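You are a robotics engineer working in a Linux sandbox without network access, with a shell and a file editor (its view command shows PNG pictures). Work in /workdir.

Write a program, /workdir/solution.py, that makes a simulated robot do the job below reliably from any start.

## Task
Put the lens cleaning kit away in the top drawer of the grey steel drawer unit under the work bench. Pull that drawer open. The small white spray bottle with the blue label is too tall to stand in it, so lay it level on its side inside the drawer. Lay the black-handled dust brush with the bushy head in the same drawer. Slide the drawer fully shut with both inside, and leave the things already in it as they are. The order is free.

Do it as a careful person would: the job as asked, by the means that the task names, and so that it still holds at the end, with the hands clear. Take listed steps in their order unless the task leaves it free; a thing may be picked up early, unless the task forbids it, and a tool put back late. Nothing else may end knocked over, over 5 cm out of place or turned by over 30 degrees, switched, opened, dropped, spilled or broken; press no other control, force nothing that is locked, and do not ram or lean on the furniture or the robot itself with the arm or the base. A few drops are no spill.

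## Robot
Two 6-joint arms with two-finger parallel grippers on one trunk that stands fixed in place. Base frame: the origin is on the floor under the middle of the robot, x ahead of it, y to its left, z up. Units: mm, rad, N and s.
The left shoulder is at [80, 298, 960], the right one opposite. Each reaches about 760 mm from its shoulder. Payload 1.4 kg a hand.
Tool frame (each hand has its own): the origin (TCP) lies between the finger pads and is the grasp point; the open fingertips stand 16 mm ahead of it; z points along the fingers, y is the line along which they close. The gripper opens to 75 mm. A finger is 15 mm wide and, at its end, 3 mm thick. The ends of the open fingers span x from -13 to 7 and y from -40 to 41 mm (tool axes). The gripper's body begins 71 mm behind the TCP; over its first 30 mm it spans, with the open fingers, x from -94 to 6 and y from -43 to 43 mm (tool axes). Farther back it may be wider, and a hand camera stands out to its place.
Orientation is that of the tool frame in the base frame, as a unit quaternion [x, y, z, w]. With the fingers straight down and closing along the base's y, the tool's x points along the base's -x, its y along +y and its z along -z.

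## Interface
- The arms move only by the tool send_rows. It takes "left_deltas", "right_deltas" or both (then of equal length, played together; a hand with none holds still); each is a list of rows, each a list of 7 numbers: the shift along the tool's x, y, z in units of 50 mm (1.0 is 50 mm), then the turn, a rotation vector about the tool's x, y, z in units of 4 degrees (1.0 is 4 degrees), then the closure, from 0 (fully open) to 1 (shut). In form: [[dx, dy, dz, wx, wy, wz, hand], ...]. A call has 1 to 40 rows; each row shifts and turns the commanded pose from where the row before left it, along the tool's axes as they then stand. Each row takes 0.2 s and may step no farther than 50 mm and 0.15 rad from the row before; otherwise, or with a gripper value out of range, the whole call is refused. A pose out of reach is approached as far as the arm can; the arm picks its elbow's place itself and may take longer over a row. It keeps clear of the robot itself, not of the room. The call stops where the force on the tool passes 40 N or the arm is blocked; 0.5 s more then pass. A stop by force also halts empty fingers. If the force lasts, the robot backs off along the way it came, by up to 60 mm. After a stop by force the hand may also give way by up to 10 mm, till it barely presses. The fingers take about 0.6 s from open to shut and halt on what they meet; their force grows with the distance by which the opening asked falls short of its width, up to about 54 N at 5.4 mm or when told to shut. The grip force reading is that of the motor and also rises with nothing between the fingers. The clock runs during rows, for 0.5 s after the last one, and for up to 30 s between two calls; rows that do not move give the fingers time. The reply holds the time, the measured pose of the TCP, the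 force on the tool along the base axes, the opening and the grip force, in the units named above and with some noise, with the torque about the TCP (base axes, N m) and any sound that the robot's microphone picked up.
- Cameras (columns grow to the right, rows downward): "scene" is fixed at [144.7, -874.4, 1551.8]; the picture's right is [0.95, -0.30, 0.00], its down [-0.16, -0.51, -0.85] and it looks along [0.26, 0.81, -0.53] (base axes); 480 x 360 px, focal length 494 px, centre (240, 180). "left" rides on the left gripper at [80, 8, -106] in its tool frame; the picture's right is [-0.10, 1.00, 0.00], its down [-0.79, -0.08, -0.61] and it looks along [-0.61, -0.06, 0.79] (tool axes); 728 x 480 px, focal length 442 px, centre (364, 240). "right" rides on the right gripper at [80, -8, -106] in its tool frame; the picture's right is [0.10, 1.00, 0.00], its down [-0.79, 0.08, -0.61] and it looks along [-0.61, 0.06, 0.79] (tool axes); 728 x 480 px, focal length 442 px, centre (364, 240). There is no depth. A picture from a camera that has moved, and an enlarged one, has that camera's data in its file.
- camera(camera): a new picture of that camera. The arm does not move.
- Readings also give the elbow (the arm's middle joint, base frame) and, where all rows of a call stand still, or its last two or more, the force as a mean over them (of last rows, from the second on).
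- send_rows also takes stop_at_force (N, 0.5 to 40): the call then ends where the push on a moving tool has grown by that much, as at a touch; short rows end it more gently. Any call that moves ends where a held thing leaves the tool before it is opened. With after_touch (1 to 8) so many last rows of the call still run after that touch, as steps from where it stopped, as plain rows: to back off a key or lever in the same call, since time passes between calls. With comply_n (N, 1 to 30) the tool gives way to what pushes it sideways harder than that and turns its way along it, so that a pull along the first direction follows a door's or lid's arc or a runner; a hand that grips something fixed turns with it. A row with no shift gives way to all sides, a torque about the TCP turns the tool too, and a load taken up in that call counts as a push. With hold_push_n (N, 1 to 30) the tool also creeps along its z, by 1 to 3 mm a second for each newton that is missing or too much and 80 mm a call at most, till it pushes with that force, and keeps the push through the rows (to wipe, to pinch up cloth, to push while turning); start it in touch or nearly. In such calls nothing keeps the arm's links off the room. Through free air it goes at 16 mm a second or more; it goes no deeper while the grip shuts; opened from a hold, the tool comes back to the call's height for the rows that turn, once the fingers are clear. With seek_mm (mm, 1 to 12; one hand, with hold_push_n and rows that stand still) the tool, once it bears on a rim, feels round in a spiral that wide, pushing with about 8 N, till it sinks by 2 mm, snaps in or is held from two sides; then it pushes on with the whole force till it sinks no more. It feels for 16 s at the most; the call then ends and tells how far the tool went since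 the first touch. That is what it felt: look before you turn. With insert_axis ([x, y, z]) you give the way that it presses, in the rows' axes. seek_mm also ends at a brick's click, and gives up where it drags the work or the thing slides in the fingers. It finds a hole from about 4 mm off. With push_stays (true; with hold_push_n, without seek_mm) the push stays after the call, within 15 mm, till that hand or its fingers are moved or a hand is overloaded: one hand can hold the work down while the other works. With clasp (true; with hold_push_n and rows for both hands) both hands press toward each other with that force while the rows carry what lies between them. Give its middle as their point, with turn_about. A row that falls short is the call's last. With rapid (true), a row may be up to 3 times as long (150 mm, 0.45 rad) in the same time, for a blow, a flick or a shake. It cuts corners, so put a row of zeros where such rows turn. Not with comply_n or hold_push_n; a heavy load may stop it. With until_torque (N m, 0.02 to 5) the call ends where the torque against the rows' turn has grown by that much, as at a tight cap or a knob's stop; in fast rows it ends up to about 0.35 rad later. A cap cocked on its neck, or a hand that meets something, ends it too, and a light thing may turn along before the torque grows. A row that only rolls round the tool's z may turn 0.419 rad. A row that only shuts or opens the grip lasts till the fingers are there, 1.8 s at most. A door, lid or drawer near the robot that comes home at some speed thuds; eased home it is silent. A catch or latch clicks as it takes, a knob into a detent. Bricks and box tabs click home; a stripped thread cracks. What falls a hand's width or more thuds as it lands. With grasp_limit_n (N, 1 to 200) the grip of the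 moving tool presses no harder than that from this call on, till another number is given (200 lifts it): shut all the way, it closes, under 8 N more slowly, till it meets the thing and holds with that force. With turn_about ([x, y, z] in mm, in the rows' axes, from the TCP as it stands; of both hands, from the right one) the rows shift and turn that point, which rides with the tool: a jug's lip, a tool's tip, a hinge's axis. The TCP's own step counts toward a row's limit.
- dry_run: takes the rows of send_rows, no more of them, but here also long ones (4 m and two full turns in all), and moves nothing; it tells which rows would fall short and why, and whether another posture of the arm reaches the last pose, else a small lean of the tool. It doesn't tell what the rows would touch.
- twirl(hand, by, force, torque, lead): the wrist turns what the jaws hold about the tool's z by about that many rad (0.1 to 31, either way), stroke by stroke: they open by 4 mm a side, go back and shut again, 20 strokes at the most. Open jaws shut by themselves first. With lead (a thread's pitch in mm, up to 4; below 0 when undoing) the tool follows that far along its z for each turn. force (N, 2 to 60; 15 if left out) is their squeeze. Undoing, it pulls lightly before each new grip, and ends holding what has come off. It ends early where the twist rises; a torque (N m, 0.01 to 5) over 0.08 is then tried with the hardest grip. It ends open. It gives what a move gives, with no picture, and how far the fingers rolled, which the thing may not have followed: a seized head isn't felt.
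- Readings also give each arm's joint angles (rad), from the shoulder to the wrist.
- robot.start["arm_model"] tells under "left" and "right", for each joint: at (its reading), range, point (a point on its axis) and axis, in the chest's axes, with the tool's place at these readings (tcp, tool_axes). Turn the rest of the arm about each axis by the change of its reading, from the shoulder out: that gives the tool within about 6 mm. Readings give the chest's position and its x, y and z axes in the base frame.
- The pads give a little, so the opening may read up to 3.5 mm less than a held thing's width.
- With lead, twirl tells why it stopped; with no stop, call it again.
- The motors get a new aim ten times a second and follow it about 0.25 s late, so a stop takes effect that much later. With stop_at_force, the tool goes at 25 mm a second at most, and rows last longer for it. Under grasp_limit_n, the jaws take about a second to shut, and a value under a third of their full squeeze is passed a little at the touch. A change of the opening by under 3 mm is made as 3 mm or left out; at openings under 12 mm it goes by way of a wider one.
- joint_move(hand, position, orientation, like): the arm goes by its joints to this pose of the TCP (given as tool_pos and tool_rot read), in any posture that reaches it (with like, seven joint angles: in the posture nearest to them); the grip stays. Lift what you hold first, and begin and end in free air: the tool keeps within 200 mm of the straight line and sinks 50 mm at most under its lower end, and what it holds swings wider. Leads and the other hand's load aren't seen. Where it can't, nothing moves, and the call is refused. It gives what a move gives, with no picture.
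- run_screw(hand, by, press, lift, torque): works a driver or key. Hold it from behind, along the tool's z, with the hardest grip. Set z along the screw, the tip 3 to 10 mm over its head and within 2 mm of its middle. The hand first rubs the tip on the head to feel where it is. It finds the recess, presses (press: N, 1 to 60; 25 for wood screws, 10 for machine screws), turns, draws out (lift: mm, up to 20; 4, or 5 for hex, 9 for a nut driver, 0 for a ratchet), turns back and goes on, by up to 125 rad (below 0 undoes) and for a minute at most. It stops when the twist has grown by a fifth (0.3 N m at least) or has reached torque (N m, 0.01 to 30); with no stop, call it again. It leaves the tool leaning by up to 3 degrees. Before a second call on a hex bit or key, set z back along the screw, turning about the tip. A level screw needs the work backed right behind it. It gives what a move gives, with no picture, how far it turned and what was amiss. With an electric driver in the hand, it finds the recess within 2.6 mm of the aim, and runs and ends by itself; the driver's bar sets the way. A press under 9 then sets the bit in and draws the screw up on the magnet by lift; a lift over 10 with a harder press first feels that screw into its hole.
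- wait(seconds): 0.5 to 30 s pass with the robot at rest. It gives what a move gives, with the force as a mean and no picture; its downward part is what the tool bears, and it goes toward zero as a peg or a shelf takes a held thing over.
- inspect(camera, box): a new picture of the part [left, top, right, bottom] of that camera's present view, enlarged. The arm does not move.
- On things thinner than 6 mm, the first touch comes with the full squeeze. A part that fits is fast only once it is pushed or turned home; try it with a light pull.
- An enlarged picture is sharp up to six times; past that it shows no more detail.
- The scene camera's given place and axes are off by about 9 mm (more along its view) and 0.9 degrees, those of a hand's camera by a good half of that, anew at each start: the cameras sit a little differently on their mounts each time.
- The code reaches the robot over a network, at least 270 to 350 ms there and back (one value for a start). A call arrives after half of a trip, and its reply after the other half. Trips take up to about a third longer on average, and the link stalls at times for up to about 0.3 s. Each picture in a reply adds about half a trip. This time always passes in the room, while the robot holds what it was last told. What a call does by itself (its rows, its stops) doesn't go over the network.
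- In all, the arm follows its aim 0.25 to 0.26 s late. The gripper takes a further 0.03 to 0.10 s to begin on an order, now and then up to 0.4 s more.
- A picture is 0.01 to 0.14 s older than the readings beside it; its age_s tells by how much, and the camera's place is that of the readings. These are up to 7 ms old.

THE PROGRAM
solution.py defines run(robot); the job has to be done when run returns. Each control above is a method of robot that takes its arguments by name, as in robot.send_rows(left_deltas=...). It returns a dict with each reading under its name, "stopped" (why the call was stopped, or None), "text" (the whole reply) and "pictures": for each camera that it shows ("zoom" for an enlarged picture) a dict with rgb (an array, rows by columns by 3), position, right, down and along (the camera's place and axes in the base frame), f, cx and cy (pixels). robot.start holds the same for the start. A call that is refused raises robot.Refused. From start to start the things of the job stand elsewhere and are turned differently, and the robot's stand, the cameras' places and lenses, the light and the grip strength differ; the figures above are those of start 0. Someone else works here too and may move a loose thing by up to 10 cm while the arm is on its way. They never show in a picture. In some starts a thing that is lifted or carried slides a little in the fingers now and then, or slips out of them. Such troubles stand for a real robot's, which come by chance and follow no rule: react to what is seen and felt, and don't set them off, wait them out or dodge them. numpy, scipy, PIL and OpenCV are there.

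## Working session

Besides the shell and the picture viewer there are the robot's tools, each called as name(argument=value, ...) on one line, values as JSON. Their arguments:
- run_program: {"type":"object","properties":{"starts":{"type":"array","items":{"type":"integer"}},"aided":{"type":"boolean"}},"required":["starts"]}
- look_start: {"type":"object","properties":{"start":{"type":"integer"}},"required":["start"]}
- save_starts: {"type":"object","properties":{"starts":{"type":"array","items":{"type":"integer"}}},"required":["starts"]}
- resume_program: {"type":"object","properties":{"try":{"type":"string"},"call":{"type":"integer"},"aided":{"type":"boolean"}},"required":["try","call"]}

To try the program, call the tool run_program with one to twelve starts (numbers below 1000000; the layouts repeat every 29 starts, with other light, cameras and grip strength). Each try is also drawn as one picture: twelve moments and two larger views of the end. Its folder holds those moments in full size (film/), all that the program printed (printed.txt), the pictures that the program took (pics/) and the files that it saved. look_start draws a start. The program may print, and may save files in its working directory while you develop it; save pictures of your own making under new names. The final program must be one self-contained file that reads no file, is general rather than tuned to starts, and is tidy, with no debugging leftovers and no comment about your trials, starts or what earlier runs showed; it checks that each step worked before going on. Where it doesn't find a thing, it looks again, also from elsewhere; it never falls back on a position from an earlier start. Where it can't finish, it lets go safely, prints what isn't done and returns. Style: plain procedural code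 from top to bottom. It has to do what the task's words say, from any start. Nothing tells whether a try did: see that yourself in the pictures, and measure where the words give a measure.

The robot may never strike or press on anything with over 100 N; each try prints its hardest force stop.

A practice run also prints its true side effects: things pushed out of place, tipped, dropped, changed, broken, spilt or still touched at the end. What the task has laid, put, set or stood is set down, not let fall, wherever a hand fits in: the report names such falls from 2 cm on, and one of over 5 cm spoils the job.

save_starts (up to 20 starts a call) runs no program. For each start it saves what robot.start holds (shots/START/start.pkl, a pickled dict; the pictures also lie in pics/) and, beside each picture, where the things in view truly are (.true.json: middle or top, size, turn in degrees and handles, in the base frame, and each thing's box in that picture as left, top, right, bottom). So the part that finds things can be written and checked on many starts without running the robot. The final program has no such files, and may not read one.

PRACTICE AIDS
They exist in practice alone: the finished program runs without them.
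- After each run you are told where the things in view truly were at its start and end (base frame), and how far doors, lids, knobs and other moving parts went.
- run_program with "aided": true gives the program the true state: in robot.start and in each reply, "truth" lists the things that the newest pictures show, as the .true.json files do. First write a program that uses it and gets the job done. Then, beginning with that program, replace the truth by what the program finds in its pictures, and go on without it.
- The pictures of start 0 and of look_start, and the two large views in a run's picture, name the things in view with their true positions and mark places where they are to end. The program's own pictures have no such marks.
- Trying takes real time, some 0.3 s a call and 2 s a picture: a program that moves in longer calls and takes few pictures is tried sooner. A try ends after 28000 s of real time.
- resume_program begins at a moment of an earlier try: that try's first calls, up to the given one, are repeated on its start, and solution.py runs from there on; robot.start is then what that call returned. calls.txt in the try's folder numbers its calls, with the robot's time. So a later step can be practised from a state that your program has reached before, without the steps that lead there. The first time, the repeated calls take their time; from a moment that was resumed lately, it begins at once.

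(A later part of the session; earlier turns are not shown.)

```bash
cd /workdir && cat build.sh && wc -l src/* && cat src/a_geometry.py src/b_edges.py
```

```text
#!/bin/bash
cd /workdir
if [ "$1" = final ]; then cat src/[a-x]_*.py | grep -vE '^\s+log(_view|_fit)?\(' > solution.py; else cat src/[a-z]_*.py > solution.py; fi
python3 -c "import solution"; wc -l solution.py
  254 src/a_geometry.py
  147 src/b_edges.py
  194 src/c_bench.py
  129 src/c_things.py
  181 src/d_motion.py
  146 src/e_looking.py
  204 src/f_steps.py
  188 src/g_run.py
   30 src/y_aid.py
   75 src/z_dev.py
 1548 total
"""Put the lens cleaning kit away in the top drawer of the unit under the bench.

Lengths are in mm, angles in rad, poses are 4 x 4 matrices. Everything is planned in the
bench frame: its origin is on the floor under the shut top drawer's handle, x points into
the bench, y to the left and z up. The dict `w` holds what is known of the world.
"""
import cv2
import numpy as np
from numpy.linalg import inv, norm
from scipy.ndimage import map_coordinates, maximum_filter1d, median_filter
from scipy.optimize import least_squares
from scipy.spatial.transform import Rotation

DEG = np.pi / 180
HANDS = ("left", "right")
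OTHER = {"left": "right", "right": "left"}

# The furniture.
BENCH_TOP, BENCH_UNDER, BENCH_EDGE, BENCH_END = 740, 700, -25, -360
FRONT, HALF_WIDTH = 32, 232.6
GAP_HEIGHTS = (638.3, 531.5, 424.4, 290.4)
LABEL_HEIGHTS = (594.7, 487.2, 379.3, 244.8)
LABEL_SPAN = (129, 190.7)
HANDLE_HEIGHT = 595
DRAWER_FLOOR, DRAWER_RIM, DRAWER_SIDE, DRAWER_INSIDE = 543, 637, 212, 54

# The robot: the joints' ranges, and spheres (x, y, z, radius) that cover its links.
JOINT_LOW = np.array([-2.58, -1.53, 0.45, -1.53, -1.53, -2.05])
JOINT_HIGH = np.array([2.58, 2.05, 3.0, 1.53, 1.53, 2.05])
FLANGE = np.array([[0, 0, 1, 166.3], [0, 1, 0, 0], [-1, 0, 0, -44], [0, 0, 0, 1]])
UPPER_ARM = [(0, 0, 132, 36), (0, 0, 198, 36), (0, 0, 264, 46)]
FOREARM = [(x, 0, 57, 44) for x in (60, 106, 152, 198, 245)]
WRIST = [(74, 0, 0, 33), (74, 0, 50, 36)]
PALM = ([(x, y, -82, 21) for x in (-14, -46, -78) for y in (-28, 28)]
        + [(-44, 0, -110, 32), (-44, 0, -138, 32), (-85, 0, -105, 16)]
        + [(15, 0, -122, 10), (52, 0, -122, 10), (92, 0, -122, 22)])
FINGER = [(-4, 10, -34, 10), (-30, 9, -34, 9), (-8, 14, -58, 15), (-38, 14, -58, 15),
          (-64, 12, -60, 11), (-86, 10, -65, 10)]
FINGERTIP = [(5, 1.5, 14, 2), (-11, 1.5, 14, 2), (3, 3, -10, 4), (-20, 3, -10, 4)]

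# An arm's error is that of its six joints' zeros, of its shoulder's place, and of its camera's turn and place.
ARM_SPREAD = np.r_[np.array([0.6, 0.6, 0.6, 3, 1.5, 2.5]) * DEG, 15, 10, 8, [0.25 * DEG] * 3, 1.5, 2, 3]
AS_READ = {"base": np.eye(4), "error": {hand: np.zeros(15) for hand in HANDS}}

# The things: x runs along each toward its head, from the point where it is gripped.
BOTTLE, BRUSH = "spray bottle", "dust brush"
BOTTLE_FOOT = 64
SPHERES = {BOTTLE: [(-52, 0, 0, 21), (-26, 0, 0, 21), (0, 0, 0, 21), (22, 0, 0, 20), (50, 0, 0, 14), (71, 0, 0, 10)],
           BRUSH: [(x, 0, 0, 8) for x in (-82, -60, -38, -16, 6)] + [(28, 0, 0, 12), (66, 0, 0, 18)]}
LYING_HEIGHT = {BOTTLE: 20, BRUSH: 10}
GRIP_WIDTH = {BOTTLE: (31, 44), BRUSH: (6, 23)}
OPEN_GAP = {BOTTLE: 75, BRUSH: 54}
DIAMETER = {BOTTLE: 40, BRUSH: 13}
SQUEEZE = 30

# How far the drawer is pulled out, and the lengths of the straight ways to and from things.
WIDE_OPEN, BACK_OFF, ABOVE_THING, LIFT, ABOVE_BERTH = 320, 45, 75, 35, 110


class Trouble(Exception):
    """A step could not be done."""


# ---------------------------------------------------------------- geometry

def frame(x=0, y=0, z=0, yaw=0, pitch=0, roll=0):
    """Poses from a shift and turns about z, y and x. The arguments broadcast."""
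    x, y, z, yaw, pitch, roll = np.broadcast_arrays(x, y, z, yaw, pitch, roll)
    a, b, c, d, e, f = np.cos(yaw), np.sin(yaw), np.cos(pitch), np.sin(pitch), np.cos(roll), np.sin(roll)
    o = np.zeros(x.shape)
    cells = [a * c, a * d * f - b * e, a * d * e + b * f, x, b * c, b * d * f + a * e, b * d * e - a * f, y,
             -d, c * f, c * e, z, o, o, o, o + 1]
    return np.stack(cells, -1).reshape(x.shape + (4, 4))


def nudge(vector):
    """The pose for a rotation vector followed by a shift."""
    pose = np.eye(4)
    pose[:3, :3] = cv2.Rodrigues(np.array(vector[:3], float))[0]
    pose[:3, 3] = vector[3:]
    return pose


def as_vector(pose):
    return np.r_[cv2.Rodrigues(pose[:3, :3])[0].ravel(), pose[:3, 3]]


def apply(pose, points):
    return np.asarray(points) @ np.swapaxes(pose[..., :3, :3], -1, -2) + pose[..., None, :3, 3]


def grid(*ranges):
    """Every combination of the values, as one flat array for each range."""
    return [axis.ravel() for axis in np.meshgrid(*ranges, indexing="ij")]


def aimed(x, y, z, heading, tilt, roll=0):
    """Tool poses: at tilt 0 the fingers point down, at 90 degrees level along the heading."""
    return frame(x, y, z, heading, np.pi / 2 - tilt, roll) @ frame(pitch=np.pi / 2)


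def line(start, end, step=25, turn=0.08):
    """Poses on the straight way from start to end, without the start."""
    change = as_vector(inv(start) @ end)
    count = int(max(norm(change[3:]) / step, norm(change[:3]) / turn)) + 1
    return np.array([start @ nudge(change * k / count) for k in range(1, count + 1)])


# ---------------------------------------------------------------- the arms

def shoulder(w, hand):
    return w["base"] @ frame(*w["error"][hand][6:9]) @ frame(60, 300 if hand == "left" else -300, 960)


def links(w, hand, q):
    """The true poses of upper arm, forearm, wrist and tool when the joints read q."""
    q = q + w["error"][hand][:6]
    upper = shoulder(w, hand) @ frame(yaw=q[..., 0]) @ frame(20, pitch=q[..., 1])
    fore = upper @ frame(0, 0, 264, pitch=q[..., 2] - np.pi / 2)
    wrist = fore @ frame(245, 0, 60, pitch=q[..., 3])
    return upper, fore, wrist, wrist @ frame(74, yaw=q[..., 4], roll=q[..., 5]) @ FLANGE


def joints_for(w, hand, pose):
    """The elbow-up joint readings for tool poses. Out of reach, they leave the joints' range."""
    local = inv(shoulder(w, hand)) @ pose @ inv(FLANGE)
    swing = np.arctan2(local[..., 1, 3], local[..., 0, 3])
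    local = frame(yaw=-swing) @ local
    yaw = np.arcsin(np.clip(local[..., 1, 0], -1, 1))
    pitch = np.arctan2(-local[..., 2, 0], local[..., 0, 0])
    roll = np.arctan2(-local[..., 1, 2], local[..., 1, 1])
    out = local[..., 0, 3] - 74 * np.cos(pitch) - 20
    up = local[..., 2, 3] + 74 * np.sin(pitch)
    upper, fore = 264, np.hypot(245, 60)
    bend = np.arccos(np.clip((out ** 2 + up ** 2 - upper ** 2 - fore ** 2) / (2 * upper * fore), -1, 1))
    lean = np.pi / 2 - np.arctan2(up, out) - np.arctan2(fore * np.sin(bend), upper + fore * np.cos(bend))
    elbow = bend + np.arctan2(60, 245)
    return np.stack([swing, lean, elbow, pitch - lean - elbow + np.pi / 2, yaw, roll], -1) - w["error"][hand][:6]


def tool_as_read(w, hand):
    return nudge(np.r_[Rotation.from_quat(w["now"][hand + "_tool_rot"]).as_rotvec(), w["now"][hand + "_tool_pos"]])


def joints_now(w, hand):
    return joints_for(AS_READ, hand, tool_as_read(w, hand))


def tool_pose(w, hand):
    return links(w, hand, joints_now(w, hand))[3]


def arm_spheres(w, hand, q, gap, load=()):
    """Centres and radii of the spheres over an arm, its fingers at that gap and its load."""
    fingers = [(x, side * (gap / 2 + y), z, r) for x, y, z, r in FINGER + FINGERTIP for side in (-1, 1)]
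    parts = [np.array(part, float) for part in (UPPER_ARM, FOREARM, WRIST, PALM + fingers + list(load))]
    centres = [apply(pose, part[:, :3]) for pose, part in zip(links(w, hand, q), parts)]
    return np.concatenate(centres, -2), np.concatenate(parts)[:, 3]


# ---------------------------------------------------------------- keeping clear

def block(x, y, z, pose=np.eye(4), radius=0):
    """An obstacle: a box given by three spans in an upright frame, grown by a radius."""
    spans = np.array([x, y, z], float)
    centre = apply(pose, spans.mean(1)[None])[0]
    return np.r_[centre, np.ptp(spans, axis=1) / 2, pose[0, 0], pose[1, 0], radius]


def furniture():
    """The bench and what stands on and under it. Its back part is kept out of."""
    return [block((BENCH_EDGE, 750), (BENCH_END, 1700), (BENCH_UNDER, BENCH_TOP)),
            block((12, 750), (-340, 1700), (650, BENCH_UNDER)),
            block((5, 60), (-340, -280), (0, BENCH_UNDER)),
            block((FRONT, 500), (-HALF_WIDTH, HALF_WIDTH), (0, 650)),
            block((-6, FRONT), (-76, 76), (235, 495)),
            block((250, 750), (BENCH_END, 140), (BENCH_TOP, 776)),
            block((390, 750), (BENCH_END, 140), (BENCH_TOP, 815)),
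            block((225, 420), (565, 800), (BENCH_TOP, 850)),
            block((480, 750), (BENCH_END, 1700), (BENCH_TOP, 1300)),
            block((0, 335), (-14, 14), (775, 1215), frame(563, 335, yaw=208 * DEG)),
            block((295, 325), (0, 48), (785, 900), frame(563, 335, yaw=208 * DEG)),
            block((-2000, 750), (-1200, -900), (0, 2000))]


def drawer_blocks(opening):
    """The walls and the floor of the drawer, as far as it stands out."""
    if opening < 20:
        return []
    length, height = (FRONT - opening, FRONT), (DRAWER_FLOOR - 12, DRAWER_RIM)
    return [block((FRONT - opening, DRAWER_INSIDE - opening), (-HALF_WIDTH, HALF_WIDTH), height),
            block(length, (DRAWER_SIDE, HALF_WIDTH), height),
            block(length, (-HALF_WIDTH, -DRAWER_SIDE), height),
            block(length, (-HALF_WIDTH, HALF_WIDTH), (DRAWER_FLOOR - 12, DRAWER_FLOOR))]


def solids(w):
    """What may hide something from a camera."""
    return furniture()[:2] + drawer_blocks(w["opening"])


def handle_block(opening):
    return block((-6 - opening, FRONT - opening), (-76, 76), (HANDLE_HEIGHT - 6, HANDLE_HEIGHT + 6))


def trunk_blocks(w):
    return [block((-100, 158), (-428, 428), (796, 860), w["base"]),
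            block((0, 0), (0, 0), (0, 760), w["base"], 85),
            block((-120, -60), (-40, 40), (860, 1600), w["base"])]


def distance(points, blocks):
    """How far each point is from the nearest of the blocks; below zero inside one."""
    x, y, z = np.ascontiguousarray(np.moveaxis(points, -1, 0), np.float32)
    nearest = np.full(x.shape, 999, np.float32)
    for cx, cy, cz, hx, hy, hz, cos, sin, radius in np.array(blocks).tolist():
        dx, dy = x - cx, y - cy
        a, b, c = abs(dx * cos + dy * sin) - hx, abs(dy * cos - dx * sin) - hy, abs(z - cz) - hz
        outside = np.sqrt(np.maximum(a, 0) ** 2 + np.maximum(b, 0) ** 2 + np.maximum(c, 0) ** 2)
        np.minimum(nearest, outside + np.minimum(np.maximum(np.maximum(a, b), c), 0) - radius, out=nearest)
    return nearest


def hidden(eye, points, blocks):
    """Which points lie behind one of the blocks, seen from the eye."""
    behind = False
    for cx, cy, cz, hx, hy, hz, cos, sin, radius in blocks:
        turn = np.array([[cos, -sin, 0], [sin, cos, 0], [0, 0, 1]])
        start, way = (eye - (cx, cy, cz)) @ turn, (points - eye) @ turn + 1e-9
        half = np.sign(way) * (np.array([hx, hy, hz]) + radius - 2)
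        enters, leaves = ((-half - start) / way).max(-1), ((half - start) / way).min(-1)
        behind = behind | (np.maximum(enters, 0) < np.minimum(leaves, 1))
    return behind


def leeway(w, hand, q, blocks, gap=75, load=(), tips=0):
    """How much room, in mm, postures have to the blocks, the robot itself and the joints' ends.

    The fingertips and the load are credited with `tips` mm more than they have.
    """
    room = 200 * np.minimum(q - JOINT_LOW, JOINT_HIGH - q).min(-1)
    usable = room > -40
    centres, radii = arm_spheres(w, hand, q[usable], gap, load)
    credit = tips * (np.arange(len(radii)) >= len(radii) - len(load) - 2 * len(FINGERTIP))
    to_blocks = (distance(centres, blocks + trunk_blocks(w)) - radii + credit).min(-1)
    first = len(UPPER_ARM + FOREARM)
    pivot, elbow = shoulder(w, hand)[:3, 3], centres[:, len(UPPER_ARM) - 1]
    axis = (elbow - pivot)[:, None]
    offset = centres[:, first:] - pivot
    along = np.clip((offset * axis).sum(-1) / (axis * axis).sum(-1), -0.25, 1)
    to_itself = (norm(offset - along[..., None] * axis, axis=-1) - radii[first:] - 45).min(-1)
    ahead = offset[:, 0, :2] * (frame(yaw=q[usable][:, 0])[:, :2, 0] @ w["base"][:2, :2].T)
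    room[usable] = np.min([room[usable], to_blocks, to_itself, ahead.sum(-1) - 80], 0)
    return room


# ---------------------------------------------------------------- pictures and edges

DARK_LINE, BRIGHT_SIDE, GREY_SIDE, WOOD_SIDE = range(4)
FINGER_INNER = [(-9.5, 37.5, 10.1), (-27.8, 37.5, -16.1), (-37.5, 37.5, -31.5)]
FINGER_OUTER = [(7.4, 40.1, 10), (7.4, 42.7, -7), (7.4, 48.7, -25.3), (7.4, 56.2, -42.3)]


def read_picture(name, picture):
    """A view: the picture, its camera as read, and its log brightness and warmth."""
    camera = np.eye(4)
    axes = np.stack([picture["right"], picture["down"], picture["along"]], 1)
    camera[:3, :3], camera[:3, 3] = Rotation.from_matrix(axes).as_matrix(), picture["position"]
    colour = np.log(cv2.GaussianBlur(picture["rgb"].astype(np.float32), (0, 0), 0.8) + 8)
    light, warmth = colour.mean(2), cv2.GaussianBlur(colour[..., 0] - colour[..., 2], (0, 0), 0.7)
    return {"name": name, "read": camera, "f": picture["f"], "centre": np.array([picture["cx"], picture["cy"]]) - 0.5,
            "colour": colour, "light": light, "warmth": warmth, "tones": np.dstack([light, warmth]),
            "free": np.ones(light.shape, np.uint8)}


def project(view, camera, points):
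    local = (points - camera[..., None, :3, 3]) @ camera[..., :3, :3]
    return view["centre"] + view["f"] * local[..., :2] / np.maximum(local[..., 2:], 1e-3)


def sample(image, pixels):
    """The image's values at the nearest pixels, and zero outside it."""
    x, y = np.moveaxis(np.rint(np.clip(pixels, -1, 9999)).astype(int), -1, 0)
    inside = (x >= 0) & (y >= 0) & (x < image.shape[1]) & (y < image.shape[0])
    values = image[y * inside, x * inside]
    values[~inside] = 0
    return values


def edge(start, end, count, inward, kind):
    """Rows of point, direction, inward direction and kind along a straight edge."""
    direction = np.subtract(end, start) / norm(np.subtract(end, start))
    return [np.r_[point, direction, inward, kind] for point in np.linspace(start, end, count)]


def label_edges(x, z):
    right, left = LABEL_SPAN
    rows = edge((x, right, z - 6), (x, right, z + 6), 3, (0, 1, 0), BRIGHT_SIDE)
    rows += edge((x, left, z - 6), (x, left, z + 6), 3, (0, -1, 0), BRIGHT_SIDE)
    for side in (-1, 1):
        rows += edge((x, right + 7, z + 12 * side), (x, left - 7, z + 12 * side), 4, (0, 0, -side), BRIGHT_SIDE)
    return rows


def furniture_edges():
    """The bench's edge, and the outline, gaps and labels of the shut drawers."""
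    rows = edge((BENCH_EDGE, -340, BENCH_UNDER), (BENCH_EDGE, 500, BENCH_UNDER), 36, (0, 0, 1), WOOD_SIDE)
    for side in (-1, 1):
        rows += edge((FRONT, side * HALF_WIDTH, 100), (FRONT, side * HALF_WIDTH, 620), 14, (0, -side, 0), GREY_SIDE)
        for z in GAP_HEIGHTS:
            rows += edge((FRONT, side * 105, z), (FRONT, side * 225, z), 7, (0, 0, 1), DARK_LINE)
    for z in LABEL_HEIGHTS:
        rows += label_edges(FRONT, z)
    return np.array(rows)


def finger_edges():
    """The outline of the open fingers, in the tool's frame."""
    rows = []
    for side in (-1, 1):
        for outline, inward in ((FINGER_INNER, side), (FINGER_OUTER, -side)):
            points = np.multiply(outline, (1, side, 1))
            for start, end in zip(points, points[1:]):
                rows += edge(start, end, 7, (0, inward, 0), GREY_SIDE)[:-1]
    return np.array(rows)


def in_sight(view, camera, points, blocks):
    """Which points are in the picture, and hidden by neither the robot nor the blocks."""
    return (sample(view["free"], project(view, camera, points)) > 0) & ~hidden(camera[..., None, :3, 3], points, blocks)


def edge_profiles(view, camera, edges, reach):
    """For each edge point: its pixel, its normal, and how like that edge the picture is along the normal."""
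    points = edges[:, :3]
    pixels = project(view, camera, points)
    along = project(view, camera, points + edges[:, 3:6]) - pixels
    along /= norm(along, axis=1, keepdims=True) + 1e-9
    normal = along[:, ::-1] * (-1, 1)
    normal *= np.sign(((project(view, camera, points + edges[:, 6:9]) - pixels) * normal).sum(1, keepdims=True))
    steps = np.arange(-reach - 3, reach + 3.1, 0.5)
    patch = (pixels[:, None, None] + steps[:, None, None] * normal[:, None, None]
             + np.arange(-2, 3)[:, None] * along[:, None, None])
    light, warmth = (map_coordinates(view[key], [patch[..., 1], patch[..., 0]], order=1, mode="nearest").mean(2)
                     for key in ("light", "warmth"))
    brighter, warmer = light[:, 8:-4] - light[:, 4:-8], warmth[:, 8:-4] - warmth[:, 4:-8]
    darker = np.minimum(light[:, :-12], light[:, 12:]) - light[:, 6:-6]
    likeness = np.stack([4 * darker, 2 * brighter, 1.5 * abs(brighter) - 4 * warmer, brighter + 2 * warmer])
    return pixels, normal, likeness[edges[:, 9].astype(int), np.arange(len(edges))]


def edge_peaks(pixels, normal, likeness):
    """Where on its normal each edge is likest, and whether it shows there at all."""
    rows, best = np.arange(len(likeness)), np.clip(likeness.argmax(1), 1, likeness.shape[1] - 2)
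    before, peak, after = (likeness[rows, best + k] for k in (-1, 0, 1))
    between = np.clip((before - after) / (2 * np.minimum(before - 2 * peak + after, -1e-6)), -1, 1)
    offset = (best + between - likeness.shape[1] // 2) / 2
    return pixels + offset[:, None] * normal, peak > 0.2


def search_edges(view, camera_at, edges, profiles, spread, rng, start=0):
    """The correction, within about that spread of zero, that lays the edges best on their profiles."""
    pixels, normal, likeness = profiles
    centre = start + np.zeros(len(spread))
    slopes = np.array([((project(view, camera_at(centre + step), edges[:, :3]) - pixels) * normal).sum(1)
                       for step in np.diag(spread) / 20]) * 20
    likeness = np.pad(np.clip(likeness, 0, 0.8), ((0, 0), (1, 1))).astype(np.float32)
    reach = (likeness.shape[1] - 1) / 4
    origin = centre / spread
    tries = origin + rng.normal(size=(6000, len(spread))) * min(1.0, reach / 1.5 / norm(slopes, axis=0).mean())
    for blur in np.geomspace(reach / 5, max(reach / 30, 0.6), 6):
        width = int(blur * 2) * 2 + 1
        smooth = cv2.GaussianBlur(cv2.dilate(likeness, np.ones((1, width), np.uint8)), (0, 0), blur, sigmaY=0.01)
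        index = np.clip(np.rint(2 * ((tries - origin) @ slopes + reach)), 0, likeness.shape[1] - 1).astype(int)
        score = smooth[np.arange(len(edges)), index].sum(1) - 0.3 * (tries ** 2).sum(1)
        best = tries[np.argsort(-score)[:80]]
        scatter = rng.multivariate_normal(0 * origin, np.cov(best.T), 3000)
        tries = np.concatenate([best, best[rng.integers(80, size=3000)] + 0.5 * scatter])
    return best[0] * spread


def robust(misses):
    return np.sign(misses) * np.sqrt(np.log1p(misses ** 2))


def fit_mount(views, mount, rng):
    """The true place of a hand camera on its gripper, from the open fingers in its views."""
    edges, spread = finger_edges(), np.array([0.006] * 3 + [3.5] * 3)
    change = np.zeros(6)
    for reach in (45, 12, 3):
        each = [edge_profiles(view, mount @ nudge(change), edges, reach) for view in views]
        profiles = each[0][0], each[0][1], np.mean([np.minimum(one[2], 1.5) for one in each], 0)
        if reach > 3:
            change = search_edges(views[0], lambda c: mount @ nudge(c), edges, profiles, spread, rng, change)
    seen, shows = edge_peaks(*profiles)

    def misses(c):
        return ((project(views[0], mount @ nudge(c), edges[:, :3]) - seen) * profiles[1]).sum(1)[shows]

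    change = least_squares(lambda c: np.r_[robust(misses(c)), c / spread], change, x_scale=spread).x
    return mount @ nudge(change) if (abs(misses(change)) < 2).sum() > 0.6 * len(edges) else mount
```

```bash
cd /workdir && cat src/c_bench.py src/c_things.py
```

```text
# ---------------------------------------------------------------- finding the furniture

SCENE_SPREAD = np.array([0.6 * DEG] * 3 + [5, 5, 9])
VIEW_SPREAD = np.array([0.2 * DEG] * 3 + [1.5] * 3)
FINGER_CORNERS = [(8, 0, 16), (-11, 0, 14), (8, 3, 16), (-11, 3, 14), (-38, 0, -31), (-94, 0, -68), (8, 0, -71),
                  (8, 19, -42), (8, 30, -71), (-94, 22, -71)]
BALL = frame(0, 0, 0, *grid(np.arange(0, 360, 30) * DEG, np.arange(-75, 76, 30) * DEG))[:, :3, 0]


def camera_of(w, view, more=np.zeros(6)):
    """The true pose of a view's camera, as far as it is known, with its carrier nudged by `more`."""
    name = view["name"]
    carrier = links(w, name, view["joints"])[3] if name in HANDS else w["base"] @ view["read"]
    return carrier @ nudge(more) @ w["mount"][name] @ nudge(w["error"][name][-6:])


def mask_out(view, camera, points, border=0):
    """Mark the outline of a solid with these points as hiding what is behind it."""
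    points = points[(points - camera[:3, 3]) @ camera[:3, 2] > 15]
    if len(points) > 2:
        outline = cv2.convexHull(project(view, camera, points).astype(np.int32))
        cv2.fillConvexPoly(view["free"], outline, 0)
        cv2.polylines(view["free"], [outline], True, 0, 2 * border + 1)


def box_points(*spans):
    return np.stack(grid(*(np.linspace(*span, 9) for span in spans)), 1)


def mask_gripper(view, mount, gap):
    finger = np.array(FINGER_CORNERS) + (0, gap / 2, 0)
    for part in (finger, finger * (1, -1, 1), box_points((-94, 10), (-60, 60), (-100, -66))):
        mask_out(view, mount, part, 6)


def make_view(w, name, picture):
    """A view of the picture, in which the robot's own parts are masked."""
    view = read_picture(name, picture)
    if name in HANDS:
        view["joints"] = joints_for(AS_READ, name, view["read"] @ inv(w["drawn_mount"][name]))
        mask_gripper(view, w["mount"][name], w["now"][name + "_grip_width"])
    camera = camera_of(w, view)
    for hand in set(HANDS) - {name}:
        for centre, radius in zip(*arm_spheres(w, hand, joints_now(w, hand), w["now"][hand + "_grip_width"])):
            mask_out(view, camera, centre + BALL * (radius + 14))
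    mask_out(view, camera, apply(w["base"], box_points((-100, 165), (-435, 435), (790, 885))))
    mask_out(view, camera, apply(w["base"], box_points((-80, 80), (-80, 80), (0, 800))))
    return view


def bench_edge_guesses(w, views):
    """Headings and distances of the likeliest lines with bench wood behind them and none before."""
    headings, distances = np.arange(0, 360, 2) * DEG, np.arange(0, 800, 10)
    heading, away = grid(headings, distances)
    lines = w["base"] @ frame(yaw=heading) @ frame(away)
    y, offset = grid(np.arange(-900, 901, 60), (15, 40, 90))
    score = np.zeros(len(lines))
    for view in views:
        camera, rgb = camera_of(w, view), np.exp(cv2.GaussianBlur(view["colour"], (0, 0), 2))
        yellow = (rgb[..., 0] + rgb[..., 1]) / 2 - rgb[..., 2]
        low, high = np.percentile(yellow, (10, 92))
        wood = np.clip((yellow - low) / (high - low), 0.3, 1) * view["free"]
        on, off = (sample(wood, project(view, camera, apply(lines, np.c_[sign * offset, y, 0 * y + z])))
                   for sign, z in ((1, BENCH_TOP), (-1, BENCH_TOP - 20)))
        score += ((on - off) * (on * off > 0)).sum(1) * (1 if view["name"] == "scene" else 0.6)
    guesses = []
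    for _ in range(3):
        best = score.argmax()
        guesses.append(lines[best])
        score[(np.cos(heading - heading[best]) > np.cos(25 * DEG)) & (abs(away - away[best]) < 150)] = -np.inf
    return guesses


def unit_guesses(w, views, edge_line):
    """The likeliest places along that line for the unit's grey front, as poses of the bench frame."""
    along = np.arange(-1000, 1001, 20)
    places = edge_line @ frame(-BENCH_EDGE, along)
    y, z = grid(np.r_[-200:201:50, 270, 310, 350, -380], np.arange(150, 601, 50))
    points, sign = np.c_[0 * y + FRONT, y, z], np.where(abs(y) < HALF_WIDTH, 1, -1)
    score = np.zeros(len(places))
    for view in views:
        cameras = inv(places) @ camera_of(w, view)
        warmth = cv2.GaussianBlur(view["warmth"], (0, 0), 3)
        grey = np.clip((np.percentile(warmth, 12) + 0.13 - warmth) / 0.08, -1, 1) * (view["free"] > 0)
        score += (sample(grey, project(view, cameras, points)) * sign * in_sight(view, cameras, points, furniture()[:1])).sum(1)
    guesses = []
    for _ in range(3):
        best = score.argmax()
        guesses.append(places[best])
        score[abs(along - along[best]) < 130] = -np.inf
    return guesses


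def match_edges(w, view, edges, spread):
    """One search for the edges in a view: how many points of the drawers show, the camera, and the matches."""
    change = np.zeros(6)
    for reach in (90, 30, 9, 3) if spread[0] > DEG else (30, 9, 3):
        camera = camera_of(w, view, change)
        visible = edges[in_sight(view, camera, edges[:, :3], solids(w))]
        if len(visible) < 12:
            return 0, None, None
        profiles = edge_profiles(view, camera, visible, reach)
        if reach > 3:
            change = search_edges(view, lambda c: camera_of(w, view, c), visible, profiles, spread, w["rng"], change)
    seen, shows = edge_peaks(*profiles)
    shows &= norm(seen - profiles[0], axis=1) < 1.8
    found = shows[visible[:, 9] != WOOD_SIDE]
    return found.sum() * (found.sum() > 0.5 * len(found)), camera, (visible[shows, :3], seen[shows], profiles[1][shows])


def lock_on(w, view, edges, turn, shift, tries):
    """Measure a view's camera pose by the edges, if it is within about that turn and shift of the expected one.

    Tells how many points of the drawers show. The view gets the pose, and weights for deviations from it.
    """
    spread = np.repeat((turn, shift), 3)
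    count, camera, matches = max((match_edges(w, view, edges, spread) for _ in range(tries)), key=lambda one: one[0])
    if count < 28:
        return 0
    points, seen, normal = matches

    def misses(change):
        miss = ((project(view, camera @ nudge(change), points) - seen) * normal).sum(1)
        return np.r_[1.5 * robust(miss), change / spread / 3]

    fit = least_squares(misses, np.zeros(6), x_scale=spread)
    view["camera"] = camera @ nudge(fit.x)
    view["weights"] = np.linalg.cholesky(inv(inv(fit.jac.T @ fit.jac) + np.diag(VIEW_SPREAD ** 2))).T
    return count


def misfit(w, view):
    return view["weights"] @ as_vector(inv(view["camera"]) @ camera_of(w, view))


def adjust(w):
    """Fit the robot's stand and the errors of arms and cameras to the measured views. Tells how unlikely the fit is.

    In their starting postures, the tools are within some millimetres of where they read.
    """
    base = w["base"]
    spread = np.r_[10, 10, DEG, SCENE_SPREAD, ARM_SPREAD, ARM_SPREAD]

    def misses(values):
        stand, scene, left, right = np.split(values * spread, (3, 9, 24))
        w["base"] = frame(stand[0], stand[1], yaw=stand[2]) @ base
        w["error"] = {"scene": scene, "left": left, "right": right}
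        parts = [values[:3] / 10, values[3:]]
        for hand, q in w["home"].items():
            off = (inv(w["base"]) @ links(w, hand, q)[3] - links(AS_READ, hand, q)[3])[:3, 3]
            parts.append((off + (0, 0, 3)) / (4, 7, 3))
        for view in w["views"]:
            miss = misfit(w, view)
            parts.append(miss / (1 + (miss @ miss / 40) ** 2) ** 0.125)
        return np.concatenate(parts)

    values = np.concatenate([(0, 0, 0)] + [w["error"][name] for name in ("scene",) + HANDS]) / spread
    return np.sum(misses(least_squares(misses, values, max_nfev=12, ftol=1e-3).x) ** 2)


def find_furniture(w, views):
    """Set the bench frame from these views. Tells whether the drawer unit was seen for certain."""
    edges, best = furniture_edges(), (25, None)
    for edge_line in bench_edge_guesses(w, views):
        for place in unit_guesses(w, views, edge_line):
            trial = dict(w, base=inv(place) @ w["base"], views=[])
            counts = []
            for view in map(dict, views):
                count = lock_on(trial, view, edges, 2.5 * DEG, 35, 2)
                if count:
                    trial["views"].append(view)
                    counts.append(count)
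            if sum(counts) > best[0]:
                best = max(best, (sum(counts) - adjust(trial), trial), key=lambda one: one[0])
        if best[0] > 70:
            break
    w.update(best[1] or {})
    return best[1] is not None


def new_world(robot):
    w = {"robot": robot, "now": robot.start, "base": np.eye(4), "rng": np.random.default_rng(0),
         "error": dict(AS_READ["error"], scene=np.zeros(6)), "mount": {"scene": np.eye(4)}, "drawn_mount": {},
         "lens": {}, "home": {}, "aim": {}, "gap": {}, "parked": {}, "views": [], "opening": 0, "things": {}, "held": {}}
    for hand in HANDS:
        view = read_picture(hand, robot.start["pictures"][hand])
        w["home"][hand], w["aim"][hand], w["gap"][hand] = joints_now(w, hand), tool_as_read(w, hand), 75
        w["drawn_mount"][hand] = inv(tool_as_read(w, hand)) @ view["read"]
        w["mount"][hand] = fit_mount([view], w["drawn_mount"][hand], w["rng"])
        mask_gripper(view, w["mount"][hand], 75)
        w["lens"][hand] = dict(view, free=cv2.erode(view["free"], np.ones((31, 31), np.uint8), borderValue=0))
    return w


# ---------------------------------------------------------------- finding the things

# A paint shows by either of two weightings of how much lighter and how much warmer it is than something else.
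WHITE, LABEL, BLACK, GOLD, BROWN = range(5)
PAINTS = np.array([[(3, -6), (3, -6)], [(3, -6), (0, -3)], [(-2.5, -4), (-2.5, -4)], [(0, 4), (0, 4)],
                   [(-2.5, 0), (-2, 4)]], np.float32)
# Rows of x, radius and paint along each thing; the first and the last row are its ends.
OUTLINES = {BOTTLE: [(-64, 18, WHITE), (-60, 19.8, WHITE), (-55, 20, WHITE)]
            + [(x, 20, LABEL) for x in (-46, -34, -22, -10, 2, 14)]
            + [(25, 20, WHITE), (34, 16.5, WHITE), (46, 13, WHITE), (54, 13, WHITE), (68, 8.5, WHITE),
               (75, 8.5, WHITE), (79, 7, WHITE)],
            BRUSH: [(-86, 2, BLACK), (-78, 3.5, BLACK), (-64, 4.6, BLACK), (-50, 5.3, BLACK), (-36, 5.7, BLACK),
                    (-22, 6, BLACK), (-8, 6.3, BLACK), (4, 6.3, BLACK), (13, 6.5, GOLD), (21, 7.8, GOLD),
                    (29, 9.3, GOLD), (37, 10.4, GOLD), (50, 13, BROWN), (62, 17, BROWN), (78, 14, BROWN)]}
MARKS = {BOTTLE: (30, WHITE), BRUSH: (29, GOLD)}
SLOPES = {BOTTLE: 0, BRUSH: 0.075}


def unit(vectors):
    return vectors / (np.sqrt((vectors ** 2).sum(-1, keepdims=True)) + 1e-9)


def stands(pose):
    return pose[2, 0] > 0.7


def surfaces(w, step):
    """Points on the near part of the bench and on the floor of the open drawer."""
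    bench = grid(np.arange(BENCH_EDGE + 5, 320, step), np.arange(BENCH_END + 5, 380, step), [BENCH_TOP])
    floor = grid(np.arange(DRAWER_INSIDE + 10 - w["opening"], 40, step), np.arange(-200, 201, step), [DRAWER_FLOOR])
    return np.r_[np.stack(bench, 1), np.stack(floor, 1)]


def surface_tones(w, view):
    """How light and how warm the drawer's floor and the bench are in a view."""
    camera, spots = camera_of(w, view), surfaces(w, 10)
    spots = spots[in_sight(view, camera, spots, solids(w)) & (spots[:, 0] < 220)]
    tones = sample(view["tones"], project(view, camera, spots))
    parts = tones[spots[:, 2] < BENCH_TOP], tones[spots[:, 2] == BENCH_TOP]
    return np.array([np.median(part if len(part) > 20 else view["tones"][view["free"] > 0], axis=0) for part in parts])


def shows(paint, difference):
    return np.tanh((PAINTS[paint] * difference[..., None, :]).sum(-1).max(-1))


def outline_match(view, camera, name, poses, width):
    """For each pose, how well each point of the thing's outline shows (NaN where out of sight), and the points' paints.

    A point shows where the picture differs that many mm inside and outside of it, and has its paint farther inside.
    """
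    outline = np.array(OUTLINES[name], np.float32)
    x, radius, paint = np.concatenate([outline, outline[1:-1]]).T
    paint, side = paint.astype(int), np.r_[0, np.ones(len(outline) - 2), 0, -np.ones(len(outline) - 2)][:, None]
    local = (inv(camera) @ poses).astype(np.float32)
    centres = apply(local, np.c_[x, 0 * x, SLOPES[name] * x])
    sight, axis = unit(centres), local[:, None, :3, 0] * np.where(side, 1, np.sign(x)[:, None])
    facing = (axis * sight).sum(-1, keepdims=True)
    across = side * unit(np.cross(axis, sight))
    rim = centres + radius[:, None] * np.where(side, across, -np.sign(facing) * unit(sight - facing * axis))
    outward = np.where(side, across, unit(axis - facing * sight))
    pixels = [project(view, np.eye(4), rim + outward * step[:, None]).astype(np.float32)
              for step in (-0.5 * radius, -np.minimum(width, 0.8 * radius), width + 3.0 * (paint == BROWN))]
    core, inside, outside = (cv2.remap(view["tones"], one, None, cv2.INTER_LINEAR) for one in pixels)
    surface = view["surfaces"][(poses[:, 2, 3] > BENCH_TOP).astype(int), None]
    border = np.maximum(shows(paint, inside - outside), 0.85 * np.tanh(abs(inside - outside) @ (3, 4)))
    match = (0.25 + 0.75 * border) * np.clip(0.25 + 0.85 * shows(paint, core - surface), 0, 1)
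    seen = (sample(view["free"], pixels[1]) > 0) & (sample(view["free"], pixels[2]) > 0) & (abs(facing[..., 0]) < 0.94)
    return np.where(seen, match, np.nan), paint


def evidence(view, camera, name, poses, width):
    parts = np.array_split(poses, len(poses) // 5000 + 1)
    return np.concatenate([np.nansum(outline_match(view, camera, name, part, width)[0] - 0.35, axis=1) for part in parts])


def fit_thing(w, view, name, pose, spread):
    """Fit the thing's outline near a pose, within about that spread of its x, y, z, yaw and pitch.

    Gives the pose, how well the outline shows (0 to 1), and the share of it that is in sight.
    """
    camera = camera_of(w, view)
    finest = 2.2 * norm(pose[:3, 3] - camera[:3, 3]) / view["f"]
    tries = w["rng"].normal(size=(1500, 5))
    for width in np.geomspace(max(5, finest), finest, 9):
        poses = pose @ frame(*(tries * spread).T)
        best = tries[np.argsort(0.1 * (tries ** 2).sum(1) - evidence(view, camera, name, poses, width))[:25]]
        scatter = w["rng"].multivariate_normal(np.zeros(5), np.cov(best.T) + 1e-4 * np.eye(5), 300)
        tries = np.concatenate([best, best[w["rng"].integers(25, size=300)] + 0.9 * scatter])
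    pose = pose @ frame(*(best[:8].mean(0) * spread))
    (match,), paint = outline_match(view, camera, name, pose[None], 1.5 * finest)
    seen = ~np.isnan(match)
    by_paint = [match[seen & (paint == one)].sum() / max((seen & (paint == one)).sum(), 2) for one in set(paint)]
    return pose, (min(by_paint) + np.mean(by_paint)) / 2, seen.mean()


def resting_spread(pose, shift):
    return np.array((2, shift, shift, 0, 0) if stands(pose) else (shift, shift, 2, shift / 60, 0.01))


def find_thing(w, view, name):
    """The pose in which the thing shows in a view, on the bench or in the drawer, or None."""
    camera, (mark, paint) = camera_of(w, view), MARKS[name]
    small = cv2.resize(view["tones"], None, fx=0.25, fy=0.25, interpolation=cv2.INTER_AREA)
    around = cv2.resize(median_filter(small, (31, 31, 1)), view["light"].shape[::-1])
    marked = (shows(paint, (view["tones"] - around) / 3) + 2) * view["free"]
    postures = [(frame(z=LYING_HEIGHT[name], yaw=np.arange(0, 360, 6) * DEG) @ frame(-mark), LYING_HEIGHT[name], 700)]
    if name == BOTTLE:
        postures.append((frame(z=BOTTLE_FOOT, pitch=-np.pi / 2)[None], BOTTLE_FOOT + mark, 99999))
    spots, poses = surfaces(w, 4), []
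    for turned, height, count in postures:
        marks = spots + (0, 0, height)
        value = sample(marked, project(view, camera, marks)) * ~hidden(camera[:3, 3], marks, solids(w))
        value *= unit(camera[:3, 3] - spots)[:, 2] > (0.1 if height > 50 else 0.35)
        likely = np.argsort(-value)[:count]
        poses.append((frame(*spots[likely[value[likely] > 0]].T)[:, None] @ turned).reshape(-1, 4, 4))
    poses, fits = np.concatenate(poses), []
    if len(poses) == 0:
        return None
    score = evidence(view, camera, name, poses, 4)
    for _ in range(5):
        guess = poses[score.argmax()]
        fits.append(fit_thing(w, view, name, guess, resting_spread(guess, 4)))
        score[(norm(poses[:, :3, 3] - guess[:3, 3], axis=1) < 25) & (poses[:, :3, 0] @ guess[:3, 0] > 0.9)] = -np.inf
    pose, clear, share = max(fits, key=lambda fit: (fit[1] - 0.3) * fit[2])
    log_fit(w, name, pose, clear, share)
    return pose if clear > 0.62 and share > 0.6 else None
```

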